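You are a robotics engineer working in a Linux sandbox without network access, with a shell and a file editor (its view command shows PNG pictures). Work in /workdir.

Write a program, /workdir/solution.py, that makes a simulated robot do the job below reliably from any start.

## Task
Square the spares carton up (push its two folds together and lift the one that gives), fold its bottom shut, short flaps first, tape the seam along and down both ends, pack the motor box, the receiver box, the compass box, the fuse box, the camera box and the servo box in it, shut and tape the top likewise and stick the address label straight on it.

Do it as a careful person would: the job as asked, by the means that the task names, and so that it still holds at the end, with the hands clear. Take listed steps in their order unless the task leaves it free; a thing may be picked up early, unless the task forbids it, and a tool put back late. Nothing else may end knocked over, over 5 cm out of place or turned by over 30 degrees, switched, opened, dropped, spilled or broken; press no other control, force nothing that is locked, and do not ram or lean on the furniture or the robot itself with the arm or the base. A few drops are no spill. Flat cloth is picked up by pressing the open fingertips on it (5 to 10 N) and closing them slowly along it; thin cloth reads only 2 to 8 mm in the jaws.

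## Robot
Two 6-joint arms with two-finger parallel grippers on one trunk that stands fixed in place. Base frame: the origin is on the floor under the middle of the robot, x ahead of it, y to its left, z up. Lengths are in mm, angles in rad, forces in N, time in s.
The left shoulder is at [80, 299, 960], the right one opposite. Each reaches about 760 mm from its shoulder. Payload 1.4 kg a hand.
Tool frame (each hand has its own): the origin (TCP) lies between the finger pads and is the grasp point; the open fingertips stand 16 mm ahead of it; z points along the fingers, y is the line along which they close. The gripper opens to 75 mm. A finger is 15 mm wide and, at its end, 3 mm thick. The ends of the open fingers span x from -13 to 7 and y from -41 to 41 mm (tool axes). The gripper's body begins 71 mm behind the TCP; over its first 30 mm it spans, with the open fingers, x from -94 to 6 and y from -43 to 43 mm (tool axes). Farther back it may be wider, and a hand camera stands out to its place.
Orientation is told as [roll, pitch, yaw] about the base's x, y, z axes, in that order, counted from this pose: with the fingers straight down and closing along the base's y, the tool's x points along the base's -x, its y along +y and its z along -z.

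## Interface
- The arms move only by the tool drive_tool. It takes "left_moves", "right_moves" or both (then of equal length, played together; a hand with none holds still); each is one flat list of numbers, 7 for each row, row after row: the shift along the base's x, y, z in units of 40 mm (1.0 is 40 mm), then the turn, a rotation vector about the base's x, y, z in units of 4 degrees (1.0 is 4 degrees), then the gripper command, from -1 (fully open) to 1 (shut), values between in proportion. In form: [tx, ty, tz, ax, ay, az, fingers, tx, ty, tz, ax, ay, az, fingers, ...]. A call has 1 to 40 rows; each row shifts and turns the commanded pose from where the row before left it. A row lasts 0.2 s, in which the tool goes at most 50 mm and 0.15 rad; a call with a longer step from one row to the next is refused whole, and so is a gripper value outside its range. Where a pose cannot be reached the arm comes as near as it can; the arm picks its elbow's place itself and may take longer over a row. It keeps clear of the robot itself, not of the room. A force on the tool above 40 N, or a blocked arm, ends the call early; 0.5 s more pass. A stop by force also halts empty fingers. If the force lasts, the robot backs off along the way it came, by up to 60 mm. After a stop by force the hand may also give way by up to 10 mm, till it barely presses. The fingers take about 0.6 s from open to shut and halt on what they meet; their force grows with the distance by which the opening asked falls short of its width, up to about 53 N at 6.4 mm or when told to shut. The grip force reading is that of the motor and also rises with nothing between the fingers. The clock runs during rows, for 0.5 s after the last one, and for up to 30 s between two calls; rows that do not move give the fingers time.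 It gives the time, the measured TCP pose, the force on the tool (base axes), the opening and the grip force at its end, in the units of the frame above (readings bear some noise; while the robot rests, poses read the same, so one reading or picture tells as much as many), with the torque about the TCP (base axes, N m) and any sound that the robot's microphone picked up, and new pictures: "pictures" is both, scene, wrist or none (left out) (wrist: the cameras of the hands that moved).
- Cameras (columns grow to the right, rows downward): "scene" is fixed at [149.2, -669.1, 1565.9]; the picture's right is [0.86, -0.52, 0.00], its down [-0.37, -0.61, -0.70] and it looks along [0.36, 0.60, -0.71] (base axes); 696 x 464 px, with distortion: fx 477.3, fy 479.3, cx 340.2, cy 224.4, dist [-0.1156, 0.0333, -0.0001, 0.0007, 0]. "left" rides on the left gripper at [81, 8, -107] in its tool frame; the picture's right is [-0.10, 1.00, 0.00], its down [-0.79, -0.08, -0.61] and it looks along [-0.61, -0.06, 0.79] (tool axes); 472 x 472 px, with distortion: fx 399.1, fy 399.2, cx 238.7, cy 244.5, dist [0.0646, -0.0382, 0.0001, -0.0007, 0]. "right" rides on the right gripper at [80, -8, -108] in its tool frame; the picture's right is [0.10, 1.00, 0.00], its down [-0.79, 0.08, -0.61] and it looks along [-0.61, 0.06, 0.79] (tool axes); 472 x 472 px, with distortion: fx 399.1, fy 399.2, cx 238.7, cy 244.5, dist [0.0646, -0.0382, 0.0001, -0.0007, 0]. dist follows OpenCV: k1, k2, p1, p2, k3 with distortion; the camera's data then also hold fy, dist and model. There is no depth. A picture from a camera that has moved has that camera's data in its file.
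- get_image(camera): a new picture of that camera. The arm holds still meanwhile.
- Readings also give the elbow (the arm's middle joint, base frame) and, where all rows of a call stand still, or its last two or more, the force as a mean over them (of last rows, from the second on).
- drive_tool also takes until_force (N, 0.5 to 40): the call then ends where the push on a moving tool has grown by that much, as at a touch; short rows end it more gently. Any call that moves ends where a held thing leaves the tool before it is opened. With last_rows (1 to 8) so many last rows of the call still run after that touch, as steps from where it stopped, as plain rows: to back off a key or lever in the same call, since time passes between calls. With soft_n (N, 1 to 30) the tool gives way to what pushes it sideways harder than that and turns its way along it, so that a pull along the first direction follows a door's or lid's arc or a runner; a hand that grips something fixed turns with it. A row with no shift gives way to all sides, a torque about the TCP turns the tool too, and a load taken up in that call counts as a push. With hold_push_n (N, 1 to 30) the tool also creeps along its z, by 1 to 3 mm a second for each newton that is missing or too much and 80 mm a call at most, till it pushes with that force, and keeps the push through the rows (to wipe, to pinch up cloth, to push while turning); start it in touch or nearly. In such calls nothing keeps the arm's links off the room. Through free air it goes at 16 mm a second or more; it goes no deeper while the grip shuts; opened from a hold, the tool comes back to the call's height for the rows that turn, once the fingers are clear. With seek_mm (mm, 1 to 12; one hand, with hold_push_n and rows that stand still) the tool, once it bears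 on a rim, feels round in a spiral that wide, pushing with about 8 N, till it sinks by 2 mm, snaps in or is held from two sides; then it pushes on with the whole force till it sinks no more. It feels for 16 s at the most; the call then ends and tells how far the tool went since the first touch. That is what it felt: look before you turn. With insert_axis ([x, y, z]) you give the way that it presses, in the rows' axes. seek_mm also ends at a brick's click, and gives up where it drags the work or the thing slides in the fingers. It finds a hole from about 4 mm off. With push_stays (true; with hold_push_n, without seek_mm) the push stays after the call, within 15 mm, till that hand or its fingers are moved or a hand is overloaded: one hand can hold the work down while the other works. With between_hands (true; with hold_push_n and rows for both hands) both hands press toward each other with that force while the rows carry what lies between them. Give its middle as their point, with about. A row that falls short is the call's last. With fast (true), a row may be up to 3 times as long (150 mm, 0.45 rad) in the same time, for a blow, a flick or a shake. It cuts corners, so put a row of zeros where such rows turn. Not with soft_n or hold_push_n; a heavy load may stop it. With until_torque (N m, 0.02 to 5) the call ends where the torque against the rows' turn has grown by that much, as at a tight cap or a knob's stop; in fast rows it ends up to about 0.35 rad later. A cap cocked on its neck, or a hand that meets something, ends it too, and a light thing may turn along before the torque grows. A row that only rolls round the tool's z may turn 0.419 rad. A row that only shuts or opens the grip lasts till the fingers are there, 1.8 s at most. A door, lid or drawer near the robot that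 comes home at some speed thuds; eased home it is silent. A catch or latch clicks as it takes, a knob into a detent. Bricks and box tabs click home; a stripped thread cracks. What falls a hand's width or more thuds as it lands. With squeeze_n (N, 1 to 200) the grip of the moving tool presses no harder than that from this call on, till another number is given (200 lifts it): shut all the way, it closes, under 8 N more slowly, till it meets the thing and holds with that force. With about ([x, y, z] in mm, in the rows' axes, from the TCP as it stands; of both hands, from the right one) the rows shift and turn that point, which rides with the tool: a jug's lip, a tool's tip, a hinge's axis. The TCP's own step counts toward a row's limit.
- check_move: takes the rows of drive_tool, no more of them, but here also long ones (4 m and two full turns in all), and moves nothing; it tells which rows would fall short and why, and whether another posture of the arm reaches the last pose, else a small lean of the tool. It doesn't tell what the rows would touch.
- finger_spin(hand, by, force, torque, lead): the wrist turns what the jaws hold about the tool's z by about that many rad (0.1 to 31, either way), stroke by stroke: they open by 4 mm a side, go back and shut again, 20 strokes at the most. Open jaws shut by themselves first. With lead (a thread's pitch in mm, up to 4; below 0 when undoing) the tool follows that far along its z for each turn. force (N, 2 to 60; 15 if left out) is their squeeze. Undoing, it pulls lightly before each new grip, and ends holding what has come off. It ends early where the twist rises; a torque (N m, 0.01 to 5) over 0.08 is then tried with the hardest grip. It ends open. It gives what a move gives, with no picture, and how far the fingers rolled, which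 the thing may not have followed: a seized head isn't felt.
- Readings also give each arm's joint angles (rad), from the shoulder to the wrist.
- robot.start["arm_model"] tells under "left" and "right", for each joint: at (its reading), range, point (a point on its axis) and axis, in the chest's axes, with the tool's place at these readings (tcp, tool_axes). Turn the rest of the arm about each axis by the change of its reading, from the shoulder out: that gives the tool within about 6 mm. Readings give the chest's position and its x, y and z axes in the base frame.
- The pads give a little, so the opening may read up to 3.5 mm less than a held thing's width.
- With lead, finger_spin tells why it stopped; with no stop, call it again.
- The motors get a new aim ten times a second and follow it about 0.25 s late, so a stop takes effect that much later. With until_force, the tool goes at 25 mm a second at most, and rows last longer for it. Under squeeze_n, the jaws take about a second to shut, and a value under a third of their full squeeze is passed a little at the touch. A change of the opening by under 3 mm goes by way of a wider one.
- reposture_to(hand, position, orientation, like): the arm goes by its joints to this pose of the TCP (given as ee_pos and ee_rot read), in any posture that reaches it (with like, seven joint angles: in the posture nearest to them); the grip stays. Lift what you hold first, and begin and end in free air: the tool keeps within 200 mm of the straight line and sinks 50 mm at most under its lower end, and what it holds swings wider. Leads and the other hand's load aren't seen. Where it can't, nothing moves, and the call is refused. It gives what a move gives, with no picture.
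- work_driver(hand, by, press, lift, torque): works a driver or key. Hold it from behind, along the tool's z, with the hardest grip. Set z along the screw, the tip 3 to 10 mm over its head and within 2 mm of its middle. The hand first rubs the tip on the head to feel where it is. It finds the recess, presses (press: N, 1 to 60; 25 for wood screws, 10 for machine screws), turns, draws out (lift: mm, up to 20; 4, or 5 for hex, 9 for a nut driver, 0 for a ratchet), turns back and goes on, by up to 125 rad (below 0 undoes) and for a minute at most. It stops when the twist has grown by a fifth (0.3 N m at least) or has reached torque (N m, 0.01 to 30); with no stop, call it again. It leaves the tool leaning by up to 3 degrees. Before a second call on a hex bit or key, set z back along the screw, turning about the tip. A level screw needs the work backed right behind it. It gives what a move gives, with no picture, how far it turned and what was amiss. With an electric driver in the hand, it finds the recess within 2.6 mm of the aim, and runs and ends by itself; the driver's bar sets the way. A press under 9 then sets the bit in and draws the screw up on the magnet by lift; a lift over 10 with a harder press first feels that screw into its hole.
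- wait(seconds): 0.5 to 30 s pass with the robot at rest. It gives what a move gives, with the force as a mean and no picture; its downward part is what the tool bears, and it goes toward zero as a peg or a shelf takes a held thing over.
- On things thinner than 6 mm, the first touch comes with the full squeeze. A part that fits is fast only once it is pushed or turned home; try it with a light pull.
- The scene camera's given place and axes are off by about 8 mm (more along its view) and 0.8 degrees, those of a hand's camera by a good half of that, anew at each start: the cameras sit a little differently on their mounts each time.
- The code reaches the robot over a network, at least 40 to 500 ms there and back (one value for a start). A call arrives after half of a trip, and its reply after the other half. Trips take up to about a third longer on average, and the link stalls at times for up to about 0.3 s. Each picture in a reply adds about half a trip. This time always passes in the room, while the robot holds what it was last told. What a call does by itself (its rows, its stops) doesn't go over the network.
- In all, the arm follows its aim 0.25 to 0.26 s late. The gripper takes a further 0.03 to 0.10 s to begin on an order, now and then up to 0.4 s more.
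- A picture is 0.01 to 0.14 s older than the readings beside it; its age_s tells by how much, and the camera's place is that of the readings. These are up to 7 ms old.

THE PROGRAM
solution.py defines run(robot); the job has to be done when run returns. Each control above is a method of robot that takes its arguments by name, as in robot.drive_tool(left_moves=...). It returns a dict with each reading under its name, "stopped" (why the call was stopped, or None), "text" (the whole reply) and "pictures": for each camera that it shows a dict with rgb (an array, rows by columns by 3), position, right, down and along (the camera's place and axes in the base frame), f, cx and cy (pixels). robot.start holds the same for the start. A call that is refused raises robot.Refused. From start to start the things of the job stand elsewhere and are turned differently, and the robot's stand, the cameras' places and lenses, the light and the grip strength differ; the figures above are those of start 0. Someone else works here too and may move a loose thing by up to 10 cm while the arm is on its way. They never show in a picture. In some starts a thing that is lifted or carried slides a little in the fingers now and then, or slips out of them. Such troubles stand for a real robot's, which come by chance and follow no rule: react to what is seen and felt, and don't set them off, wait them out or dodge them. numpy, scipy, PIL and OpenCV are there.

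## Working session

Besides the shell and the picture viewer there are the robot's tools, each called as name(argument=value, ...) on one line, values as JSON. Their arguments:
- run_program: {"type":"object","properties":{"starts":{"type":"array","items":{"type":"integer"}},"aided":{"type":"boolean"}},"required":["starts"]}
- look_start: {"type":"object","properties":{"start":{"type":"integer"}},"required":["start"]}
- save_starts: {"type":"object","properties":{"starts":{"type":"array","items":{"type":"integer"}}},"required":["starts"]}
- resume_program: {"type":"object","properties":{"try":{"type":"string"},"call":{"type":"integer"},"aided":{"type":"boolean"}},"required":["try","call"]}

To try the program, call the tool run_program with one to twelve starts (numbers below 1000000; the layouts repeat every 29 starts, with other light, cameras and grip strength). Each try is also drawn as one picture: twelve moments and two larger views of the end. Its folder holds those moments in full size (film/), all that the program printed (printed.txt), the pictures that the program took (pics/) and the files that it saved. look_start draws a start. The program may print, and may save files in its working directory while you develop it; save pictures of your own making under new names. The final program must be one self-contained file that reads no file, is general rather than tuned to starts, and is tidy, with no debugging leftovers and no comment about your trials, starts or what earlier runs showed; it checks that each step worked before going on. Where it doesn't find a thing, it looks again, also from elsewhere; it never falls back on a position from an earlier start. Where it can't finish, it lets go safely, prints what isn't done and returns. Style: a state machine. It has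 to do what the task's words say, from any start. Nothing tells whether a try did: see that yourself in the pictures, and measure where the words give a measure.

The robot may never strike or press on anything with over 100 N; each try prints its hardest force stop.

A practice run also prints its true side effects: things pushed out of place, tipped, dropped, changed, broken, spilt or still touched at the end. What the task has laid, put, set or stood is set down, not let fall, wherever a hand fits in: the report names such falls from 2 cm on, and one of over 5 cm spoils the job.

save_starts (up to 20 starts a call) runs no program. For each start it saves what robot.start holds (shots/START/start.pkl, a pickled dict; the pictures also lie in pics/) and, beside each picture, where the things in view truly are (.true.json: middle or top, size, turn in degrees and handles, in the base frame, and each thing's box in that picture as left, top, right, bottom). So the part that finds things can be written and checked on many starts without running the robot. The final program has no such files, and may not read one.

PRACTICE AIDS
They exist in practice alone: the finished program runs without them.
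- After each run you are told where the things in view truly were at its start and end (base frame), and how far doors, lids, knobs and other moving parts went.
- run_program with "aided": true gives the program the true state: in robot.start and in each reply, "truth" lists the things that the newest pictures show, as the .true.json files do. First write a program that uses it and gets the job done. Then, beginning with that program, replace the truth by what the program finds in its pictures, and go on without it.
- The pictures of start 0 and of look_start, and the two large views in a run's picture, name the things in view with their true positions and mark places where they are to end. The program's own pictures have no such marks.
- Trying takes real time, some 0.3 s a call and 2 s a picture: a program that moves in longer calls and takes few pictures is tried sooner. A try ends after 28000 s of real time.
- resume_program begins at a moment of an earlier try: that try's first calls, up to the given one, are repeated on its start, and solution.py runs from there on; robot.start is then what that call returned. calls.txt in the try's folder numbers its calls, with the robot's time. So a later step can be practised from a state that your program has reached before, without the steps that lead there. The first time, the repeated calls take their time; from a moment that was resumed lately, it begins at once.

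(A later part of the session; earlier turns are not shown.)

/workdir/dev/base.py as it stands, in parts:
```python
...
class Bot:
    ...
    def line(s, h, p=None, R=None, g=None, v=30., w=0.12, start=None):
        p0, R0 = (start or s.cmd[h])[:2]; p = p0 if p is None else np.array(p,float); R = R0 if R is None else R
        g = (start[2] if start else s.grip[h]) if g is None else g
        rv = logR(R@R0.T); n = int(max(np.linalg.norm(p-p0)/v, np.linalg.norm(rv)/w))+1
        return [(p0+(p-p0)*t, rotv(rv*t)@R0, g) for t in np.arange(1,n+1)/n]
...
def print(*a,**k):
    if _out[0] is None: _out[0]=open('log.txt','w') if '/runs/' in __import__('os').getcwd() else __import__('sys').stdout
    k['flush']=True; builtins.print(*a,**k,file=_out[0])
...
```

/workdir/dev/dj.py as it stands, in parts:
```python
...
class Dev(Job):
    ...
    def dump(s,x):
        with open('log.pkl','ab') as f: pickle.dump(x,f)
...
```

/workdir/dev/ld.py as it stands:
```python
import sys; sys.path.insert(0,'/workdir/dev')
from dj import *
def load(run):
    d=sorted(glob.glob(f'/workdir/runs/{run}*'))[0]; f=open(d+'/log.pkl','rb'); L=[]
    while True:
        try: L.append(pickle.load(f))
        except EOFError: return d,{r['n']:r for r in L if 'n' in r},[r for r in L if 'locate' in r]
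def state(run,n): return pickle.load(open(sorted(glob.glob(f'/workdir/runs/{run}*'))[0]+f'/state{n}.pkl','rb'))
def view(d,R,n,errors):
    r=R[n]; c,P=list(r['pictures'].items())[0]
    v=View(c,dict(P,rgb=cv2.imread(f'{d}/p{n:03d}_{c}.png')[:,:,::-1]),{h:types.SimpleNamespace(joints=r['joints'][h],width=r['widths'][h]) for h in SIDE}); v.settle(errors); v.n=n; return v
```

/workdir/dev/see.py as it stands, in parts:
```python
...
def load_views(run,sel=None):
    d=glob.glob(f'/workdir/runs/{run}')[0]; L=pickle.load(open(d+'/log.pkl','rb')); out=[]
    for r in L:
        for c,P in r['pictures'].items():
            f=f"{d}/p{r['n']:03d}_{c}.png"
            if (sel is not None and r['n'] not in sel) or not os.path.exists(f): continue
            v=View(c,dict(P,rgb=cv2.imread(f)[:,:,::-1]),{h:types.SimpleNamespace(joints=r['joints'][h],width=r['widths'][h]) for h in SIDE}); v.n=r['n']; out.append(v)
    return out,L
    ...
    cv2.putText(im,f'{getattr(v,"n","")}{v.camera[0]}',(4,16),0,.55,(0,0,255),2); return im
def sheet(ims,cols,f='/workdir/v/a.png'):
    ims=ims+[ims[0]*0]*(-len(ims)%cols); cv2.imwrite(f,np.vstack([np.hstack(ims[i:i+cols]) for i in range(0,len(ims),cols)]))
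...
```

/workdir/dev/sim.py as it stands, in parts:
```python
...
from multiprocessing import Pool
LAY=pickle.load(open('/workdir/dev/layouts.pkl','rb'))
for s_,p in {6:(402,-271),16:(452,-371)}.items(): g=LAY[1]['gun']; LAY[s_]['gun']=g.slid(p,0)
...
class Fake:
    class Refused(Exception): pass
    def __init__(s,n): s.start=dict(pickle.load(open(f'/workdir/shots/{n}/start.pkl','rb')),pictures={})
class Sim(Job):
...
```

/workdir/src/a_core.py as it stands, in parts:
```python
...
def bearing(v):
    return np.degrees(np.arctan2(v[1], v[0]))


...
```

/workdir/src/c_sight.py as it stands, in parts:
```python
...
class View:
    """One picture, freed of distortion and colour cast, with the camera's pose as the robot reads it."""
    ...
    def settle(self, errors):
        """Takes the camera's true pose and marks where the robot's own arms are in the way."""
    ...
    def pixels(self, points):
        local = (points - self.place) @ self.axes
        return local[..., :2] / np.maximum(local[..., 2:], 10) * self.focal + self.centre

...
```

resume_program(try="035_start7", call=86, aided=true)

```text
start 7: the program ran to its end; ended at 227 s after 32 calls; force stops 0; side effects: spares carton is still touched; spares carton back is still touched; picture: runs/037_start7/film.png
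truly, at the start (base frame, mm): spares carton middle [299.0, 133.0, 742.0], turned -73.0 degrees; motor box middle [476.0, 552.0, 759.0], turned -139.0 degrees; spares carton inside top [257.0, 121.0, 823.0], turned -73.0 degrees; receiver box middle [349.0, 452.0, 752.0], turned 129.0 degrees; compass box middle [554.0, 183.0, 754.0], turned 64.0 degrees; fuse box middle [513.0, 315.0, 753.0], turned -93.0 degrees; camera box middle [559.0, -8.0, 758.0], turned -17.0 degrees; servo box middle [374.0, 373.0, 754.0], turned -8.0 degrees; address label middle [477.0, -415.0, 815.0], turned -61.0 degrees; spares carton back bottom flap middle [258.0, -46.0, 751.0], turned to 0.0 degrees (shut 90.0, open 0.0); spares carton back wall middle [345.0, -20.0, 751.0], turned to 178.0 degrees (shut 90.0, open 0.0); spares carton front bottom flap middle [212.0, 107.0, 742.0], turned to 0.0 degrees (shut 90.0, open 0.0); spares carton back top flap middle [433.0, 6.0, 751.0], turned to 0.0 degrees (shut 90.0, open 0.0); spares carton left top flap middle [375.0, 187.0, 748.0], turned to 0.0 degrees (shut 90.0, open 0.0); spares carton left bottom flap middle [207.0, 137.0, 748.0], turned to 0.0 degrees (shut 90.0, open 0.0); spares carton left wall middle [291.0, 162.0, 748.0], turned to 2.0 degrees (shut 90.0, open 0.0)
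truly, at the end (base frame, mm): spares carton middle [456.0, 75.0, 755.0], turned -91.0 degrees; motor box middle [476.0, 552.0, 759.0], turned -139.0 degrees; spares carton inside top [412.0, 66.0, 836.0], turned -91.0 degrees; receiver box middle [349.0, 452.0, 752.0], turned 129.0 degrees; compass box middle [306.0, 526.0, 754.0], turned 120.0 degrees; fuse box middle [513.0, 315.0, 753.0], turned -93.0 degrees; camera box middle [563.0, 423.0, 758.0], turned 91.0 degrees; servo box middle [374.0, 373.0, 754.0], turned -8.0 degrees; spares carton left wall middle [457.0, 105.0, 776.0], turned to 9.1 degrees (shut 90.0, open 0.0); spares carton back wall middle [454.0, -85.0, 765.0], turned to 170.9 degrees (shut 90.0, open 0.0); spares carton right bottom flap middle [366.0, -112.0, 745.0], turned to 0.3 degrees (shut 90.0, open 0.0); spares carton left top flap middle [544.0, 103.0, 776.0], turned to 0.1 degrees (shut 90.0, open 0.0); spares carton left bottom flap middle [370.0, 106.0, 776.0], turned to 0.0 degrees (shut 90.0, open 0.0); spares carton back bottom flap middle [362.0, -83.0, 765.0], turned to 0.0 degrees (shut 90.0, open 0.0); spares carton back top flap middle [545.0, -86.0, 765.0], turned to 0.0 degrees (shut 90.0, open 0.0); spares carton front top flap middle [548.0, 74.0, 755.0], turned to 0.2 degrees (shut 90.0, open 0.0)
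truly, parts that move: spares carton back bottom flap turns from 90 (shut) to 0 (open) degrees: 0 at the start, 0 to 0 on the way, 0 at the end; spares carton back wall turns from 90 (shut) to 0 (open) degrees: 178 at the start, 170.4 to 178 on the way, 170.9 at the end; spares carton front bottom flap turns from 90 (shut) to 0 (open) degrees: 0 at the start, 0 to 0.3 on the way, 0.3 at the end; spares carton back top flap turns from 90 (shut) to 0 (open) degrees: 0 at the start, 0 to 0 on the way, 0 at the end; spares carton left top flap turns from 90 (shut) to 0 (open) degrees: 0 at the start, 0 to 0.3 on the way, 0.1 at the end; spares carton left bottom flap turns from 90 (shut) to 0 (open) degrees: 0 at the start, 0 to 0 on the way, 0 at the end; spares carton left wall turns from 90 (shut) to 0 (open) degrees: 2 at the start, 2 to 9.6 on the way, 9.1 at the end; spares carton front top flap turns from 90 (shut) to 0 (open) degrees: 0 at the start, 0 to 0.2 on the way, 0.2 at the end
```

```bash
cd /workdir; cat runs/037*/log.txt | paste -sd' ' | sed 's/ (/\n(/g; s/  */ /g' | cut -c1-200
```

```text
resumed /workdir/runs/035_start7/state86.npy 0.3 == open_carton #86 t=150
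(0, 18) [np.float64(0.77), np.float64(0.79)] #89 L[449 179 742] e[-3 -5 2] F[1 17 4] w0 R[436 -193 740] e[4 8 0] F[0 -16 1] w0 th=2 
(8, 18) [np.float64(0.7), np.float64(0.79)] #90 L[450 179 768] e[-2 -3 -3] F[0 18 0] w0 R[436 -192 740] e[4 8 0] F[2 -17 1] w0 th=2 
(8, 18, 25, -10) [np.float64(0.7), np.float64(0.92)] #91 L[449 176 768] e[-3 -6 -3] F[1 17 -1] w0 R[435 -193 740] e[3 8 0] F[0 -16 0] w0 th=2 
(8, 18, 25, -20) [np.float64(0.7), np.float64(0.91)] #92 L[449 174 768] e[-3 -8 -3] F[0 16 -1] w0 R[435 -193 741] e[3 7 1] F[1 -15 2] w0 th=2 
(8, 18, 25, -32) [np.float64(0.7), np.float64(0.73)] #93 L[448 173 768] e[-4 -9 -3] F[1 15 -1] w0 R[433 -194 741] e[1 7 1] F[0 -15 0] w0 th=2 
(8, 18, 25, 5) [np.float64(0.7), np.float64(0.79)] #94 L[448 175 768] e[-4 -7 -2] F[1 18 1] w0 R[436 -196 740] e[4 5 0] F[-2 -18 1] w0 th=9 
(0, 0, 25, 5, 8) [np.float64(0.76), np.float64(0.8)] #95 L[449 189 741] e[-4 -3 1] F[0 -1 2] w0 R[435 -206 739] e[4 2 -1] F[1 1 1] w0 th=2 
(8, 18) [np.float64(0.7), np.float64(0.79)] #96 L[447 176 772] e[-4 -6 1] F[1 18 1] w0 R[438 -193 740] e[6 7 0] F[-1 -18 1] w0 th=10 
(8, 18, 16, 5) [np.float64(0.67), np.float64(0.79)] #97 L[450 177 768] e[-2 -5 -2] F[1 18 1] w0 R[438 -193 740] e[6 7 0] F[-1 -18 0] w0 th=9 
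(0, 0, 25, 5, 8) [np.float64(0.76), np.float64(0.8)] #98 L[447 191 741] e[-5 -1 1] F[-1 -2 2] w0 R[437 -203 739] e[6 6 -1] F[3 2 1] w0 th=2 
(8, 18) [np.float64(0.7), np.float64(0.79)] #99 L[449 179 767] e[-3 -3 -4] F[1 18 -2] w0 R[439 -192 740] e[7 8 0] F[-1 -18 0] w0 th=2 
(8, 18, 8, 5) [np.float64(0.64), np.float64(0.79)] #100 L[452 178 770] e[1 -4 -1] F[0 17 0] w0 R[439 -192 740] e[7 8 0] F[-1 -17 0] w0 th=9 
(0, 0, 25, 5, 8) [np.float64(0.76), np.float64(0.8)] #101 L[447 194 740] e[-5 2 0] F[0 0 4] w0 R[438 -204 739] e[7 5 -1] F[2 2 2] w0 th=2 
(8, 18) [np.float64(0.7), np.float64(0.79)] #102 L[450 178 769] e[-2 -4 -2] F[0 18 0] w0 R[441 -192 740] e[9 8 0] F[0 -18 -1] w0 th=9 
(8, 18, -2, 5) [np.float64(0.57), np.float64(0.79)] #103 L[453 178 769] e[1 -4 -1] F[-2 18 1] w0 R[441 -192 740] e[9 9 0] F[-1 -17 -1] w0 th=9 
(0, 0, 25, 5, 8) [np.float64(0.76), np.float64(0.8)] #104 L[446 191 740] e[-6 -1 0] F[-1 -1 3] w0 R[437 -206 739] e[5 3 -1] F[1 2 1] w0 th=2 
(8, 18) [np.float64(0.7), np.float64(0.79)] #105 L[450 179 768] e[-2 -2 -3] F[2 17 -1] w0 R[439 -192 740] e[6 9 0] F[-2 -19 -1] w0 th=2 
(8, 18, 25, 5) [np.float64(0.7), np.float64(0.79)] #106 L[450 179 768] e[-2 -2 -3] F[1 18 0] w0 R[439 -192 740] e[6 9 0] F[-3 -18 0] w0 th=2 
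(8, 18, 16, -10) [np.float64(0.67), np.float64(0.92)] #107 L[452 175 766] e[0 -7 -5] F[0 15 0] w0 R[438 -193 740] e[6 8 0] F[1 -16 3] w0 th=4 
(0, 0, 25, 5, 8) [np.float64(0.76), np.float64(0.8)] #108 L[448 194 740] e[-5 2 0] F[-2 -1 4] w0 R[437 -202 739] e[5 6 -1] F[1 2 2] w0 th=2 
(8, 18) [np.float64(0.7), np.float64(0.79)] #109 L[452 180 767] e[0 -2 -3] F[1 18 0] w0 R[438 -191 740] e[6 9 0] F[-2 -18 -1] w0 th=2 
(8, 18, 9, -19) [np.float64(0.64), np.float64(0.92)] #110 L[455 175 770] e[3 -7 -1] F[1 17 1] w0 R[437 -193 741] e[5 7 1] F[0 -15 1] w0 th=2 
(8, 18, 0, -30) [np.float64(0.59), np.float64(0.76)] #111 L[454 173 769] e[2 -9 -2] F[0 17 1] w0 R[437 -194 741] e[5 6 1] F[1 -15 2] w0 th=2 
(8, 18, 25, 5) [np.float64(0.7), np.float64(0.79)] #112 L[445 179 767] e[-7 -3 -3] F[1 16 0] w0 R[438 -191 739] e[5 9 -1] F[-4 -20 2] w0 th=8 
(0, 0, 25, 5, 8) [np.float64(0.76), np.float64(0.8)] #113 L[447 192 740] e[-5 0 0] F[-2 -1 4] w0 R[437 -202 739] e[5 6 -1] F[2 1 3] w0 th=2 
(8, 18) [np.float64(0.7), np.float64(0.79)] #114 L[450 180 766] e[-2 -2 -5] F[1 17 0] w0 R[439 -191 740] e[7 10 0] F[-1 -18 0] w0 th=2 
(8, 26) [np.float64(0.68), np.float64(0.79)] #115 L[452 177 770] e[0 -5 -1] F[1 25 1] w0 R[440 -188 740] e[8 13 0] F[-1 -24 1] w0 th=9 == end #118 t=226
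```

```bash
cd /workdir; cat > /tmp/a.py <<'E'
import sys; sys.path.insert(0,'/workdir/dev')
from ld import *
LAY=pickle.load(open('/workdir/dev/layouts.pkl','rb'))
ims=[]
for n in range(29):
    st=pickle.load(open(f'/workdir/shots/{n}/start.pkl','rb')); v=View('scene',st['pictures']['scene'],{})
    s=LAY[n]['sheet']; k=7
    xs,ys=np.meshgrid(np.arange(200,-700,-k),np.arange(1000,-1000,-k),indexing='ij')
    P=s.place+np.stack([xs,ys,0*xs],-1)@s.axes.T
    im=np.uint8(np.clip(cv2.remap(v.rgb,np.float32(v.pixels(P)),None,cv2.INTER_LINEAR)*150,0,255))[:,:,::-1].copy()
    px=lambda x,y:(int((1000-y)/k),int((200-x)/k))
    for x in (-400,-500,-600): cv2.line(im,px(x,1000),px(x,900),(0,0,255)); cv2.line(im,px(x,-1000),px(x,-900),(0,0,255))
    for y in (-600,600): cv2.line(im,px(-700,y),px(-600,y),(0,0,255))
    cv2.putText(im,f'{n} {s.place[0]:.0f} {s.place[1]:.0f} {bearing(s.axes[:,0]):.0f}',(2,12),0,.4,(0,255,255),1); ims.append(im)
ims.append(0*ims[0])
cv2.imwrite('/workdir/v/a.png',np.vstack([np.hstack(ims[i:i+5]) for i in range(0,30,5)]))
E
python3 /tmp/a.py
```

```text
(no output)
```

View /workdir/v/a.png

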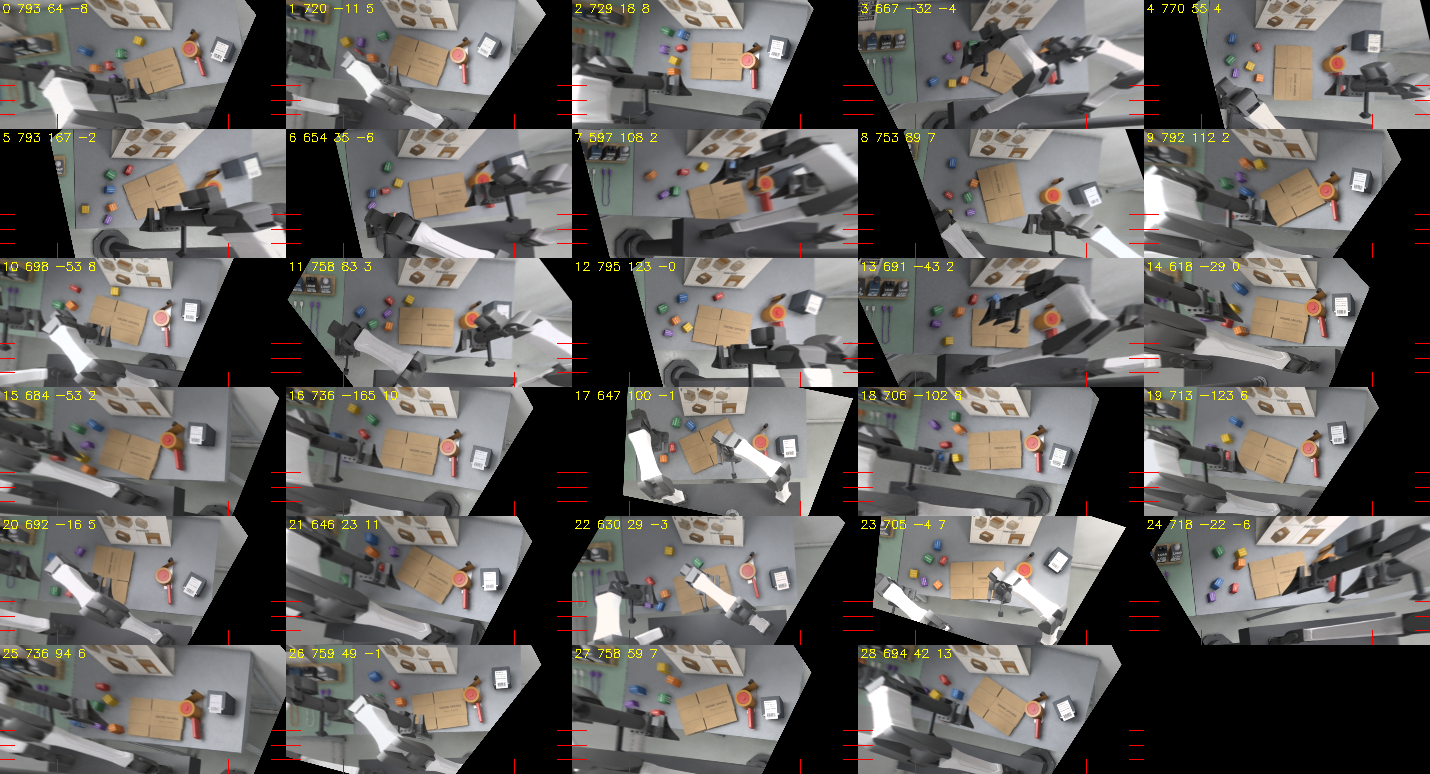

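```bash
cd /workdir; ls runs/031_start2 | head -30 | tr '\n' ' '; cat > /tmp/a.py <<'E'
import sys; sys.path.insert(0,'/workdir/dev')
from ld import *
import os
ims=[]; ALL={}
for run in sorted(glob.glob('/workdir/runs/03[1-5]*')):
    name=os.path.basename(run); n=int(name.split('start')[1])
    S=sorted(glob.glob(run+'/state*.pkl'),key=lambda f:int(f.split('state')[-1][:-4]))
    if not os.path.exists(run+'/log.pkl'): continue
    try:
        f=open(run+'/log.pkl','rb'); R={}
        while len(R)<32:
            r=pickle.load(f)
            if 'n' in r: R[r['n']]=r
    except EOFError: pass
    try: errors=pickle.load(open(S[0],'rb'))['sight'].errors
    except Exception as e: print(name,'no state',e); continue
    ALL[n]=[view(run,R,k,errors) for k in range(1,31) if R[k]['pictures']]
print(list(ALL))
pickle.dump(ALL,open('/tmp/views.pkl','wb'))
E
python3 /tmp/a.py; cat dev/see.py | head -40
```

```text
cal.pkl calls.txt film film.png log.pkl log.txt p000_left.png p000_right.png p000_scene.png p003_left.png p005_left.png p007_left.png p009_left.png p011_left.png p013_left.png p015_left.png p017_right.png p019_right.png p021_right.png p023_right.png p025_right.png p027_right.png p029_right.png p030_scene.png pics printed.txt solution.py 031_start13 no state list index out of range
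031_start14 no state list index out of range
031_start17 no state list index out of range
031_start19 no state list index out of range
031_start2 no state list index out of range
031_start20 no state list index out of range
031_start22 no state list index out of range
031_start25 no state list index out of range
031_start3 no state list index out of range
031_start5 no state list index out of range
031_start7 no state list index out of range
031_start9 no state list index out of range
[1, 3, 7, 9, 0, 4, 5]
from dv import *
from c_sight import *
import types
def load_views(run,sel=None):
    d=glob.glob(f'/workdir/runs/{run}')[0]; L=pickle.load(open(d+'/log.pkl','rb')); out=[]
    for r in L:
        for c,P in r['pictures'].items():
            f=f"{d}/p{r['n']:03d}_{c}.png"
            if (sel is not None and r['n'] not in sel) or not os.path.exists(f): continue
            v=View(c,dict(P,rgb=cv2.imread(f)[:,:,::-1]),{h:types.SimpleNamespace(joints=r['joints'][h],width=r['widths'][h]) for h in SIDE}); v.n=r['n']; out.append(v)
    return out,L
def draw(v,things,H=400,crop=False):
    im=np.clip(v.rgb*140*(.6+.4*v.open[...,None]),0,255).astype(np.uint8)[:,:,::-1].copy(); k=H/im.shape[0]; o=np.zeros(2)
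    B=[b for t in things for b in t.blocks]; a,b,sh,P,N,ow=v.outline(B); px=v.pixels(P)
    if v.camera=='scene':
        c=v.pixels(vec(450,0,800)); r=min(int((300 if crop else 620)*v.focal[0]/v.depths(vec(450,0,800))),230); o=np.clip(c-r,0,vec(*v.size)-2*r).astype(int); im=im[o[1]:o[1]+2*r,o[0]:o[0]+2*r]; k=H/(2*r)
    im=cv2.resize(im,(H,H),interpolation=cv2.INTER_AREA if k<1 else cv2.INTER_CUBIC)
    for i in set(ow):
        m=v.edges(B[i].tint,px[ow==i],N[ow==i],3)
        for p,e in zip(px[ow==i],m): cv2.circle(im,((p-o+.5)*k-.5).round().astype(int),1,(0,255,0) if abs(e)<2 else (255,0,255),-1)
    cv2.putText(im,f'{getattr(v,"n","")}{v.camera[0]}',(4,16),0,.55,(0,0,255),2); return im
def sheet(ims,cols,f='/workdir/v/a.png'):
    ims=ims+[ims[0]*0]*(-len(ims)%cols); cv2.imwrite(f,np.vstack([np.hstack(ims[i:i+cols]) for i in range(0,len(ims),cols)]))
def truths(T):
    T={t['name']:t for t in T}; o={}; Rz=lambda a:turn(Z*rad(a))
    for k in BOXES:
        if k+' box' in T: t=T[k+' box']; o[k]=Thing(k,vec(*t['centre'])-Z*t['size'][2]/2,Rz(t['yaw']))
    if 'red tape gun' in T: t=T['red tape gun']; o['gun']=Thing('gun',vec(*t['centre'])+Rz(t['yaw'])@vec(141,-50,0),Rz(t['yaw']))
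    if 'address label' in T: t=T['address label']; o['feeder']=o['label']=Thing('feeder',vec(*t['centre']),Rz(t['yaw']+90))
    r=true_carton(T.values())
    if r: o['carton']=Carton('carton',r[0],r[1],np.degrees(r[2]),vec(*[T.get(f'spares carton {w} {"bottom" if e<0 else "top"} flap',{}).get('now',np.nan) for w,e in FLAPS]))
    return o
def diff(a,t):
    per={'motor':90,'compass':90}.get(a.name,180 if a.name in BOXES else 360)
    return f"{a.name[:4]}{I(np.r_[(a.place-t.place)[:2 if abs(a.place[2]-t.place[2])<1.5 else 3],wrap(bearing(a.axes[:,0])-bearing(t.axes[:,0]),per)])}"
```

```bash
cd /workdir; cat > /tmp/a.py <<'E'
import sys; sys.path.insert(0,'/workdir/dev')
from ld import *
from see import load_views
ALL=pickle.load(open('/tmp/views.pkl','rb'))
for run in sorted(glob.glob('/workdir/runs/031*')):
    n=int(run.split('start')[1]); c=pickle.load(open(run+'/cal.pkl','rb'))
    if n in ALL: continue
    e=[x for x in (c if isinstance(c,(tuple,list)) else [c]) if hasattr(x,'errors') or (isinstance(x,dict) and 'scene' in x)][0]; e=getattr(e,'errors',e)
    V,_=load_views(run.split('/')[-1]); [v.settle(e) for v in V]; ALL[n]=V
pickle.dump(ALL,open('/tmp/views.pkl','wb'))
ims=[]
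for n,V in ALL.items():
    k=4.5; xs,ys=np.meshgrid(np.arange(700,100,-k),np.arange(800,-800,-k),indexing='ij'); P=np.stack([xs,ys,0*xs+TABLE],-1)
    v=V[-1]; px=np.float32(v.pixels(P))
    im=cv2.remap(v.rgb*(.5+.5*v.open[...,None]),px,None,cv2.INTER_LINEAR)
    im=np.uint8(np.clip(im*150,0,255))[:,:,::-1].copy(); cv2.putText(im,f'{n}',(2,12),0,.4,(0,255,255),1)
    q=lambda x,y:(int((800-y)/k),int((700-x)/k)); cv2.rectangle(im,q(600,560),q(300,-560),(0,0,255)); ims.append(im)
ims+=[0*ims[0]]*(-len(ims)%4)
cv2.imwrite('/workdir/v/a.png',np.vstack([np.hstack(ims[i:i+4]) for i in range(0,len(ims),4)]))
E
python3 /tmp/a.py
```

```text
(no output)
```

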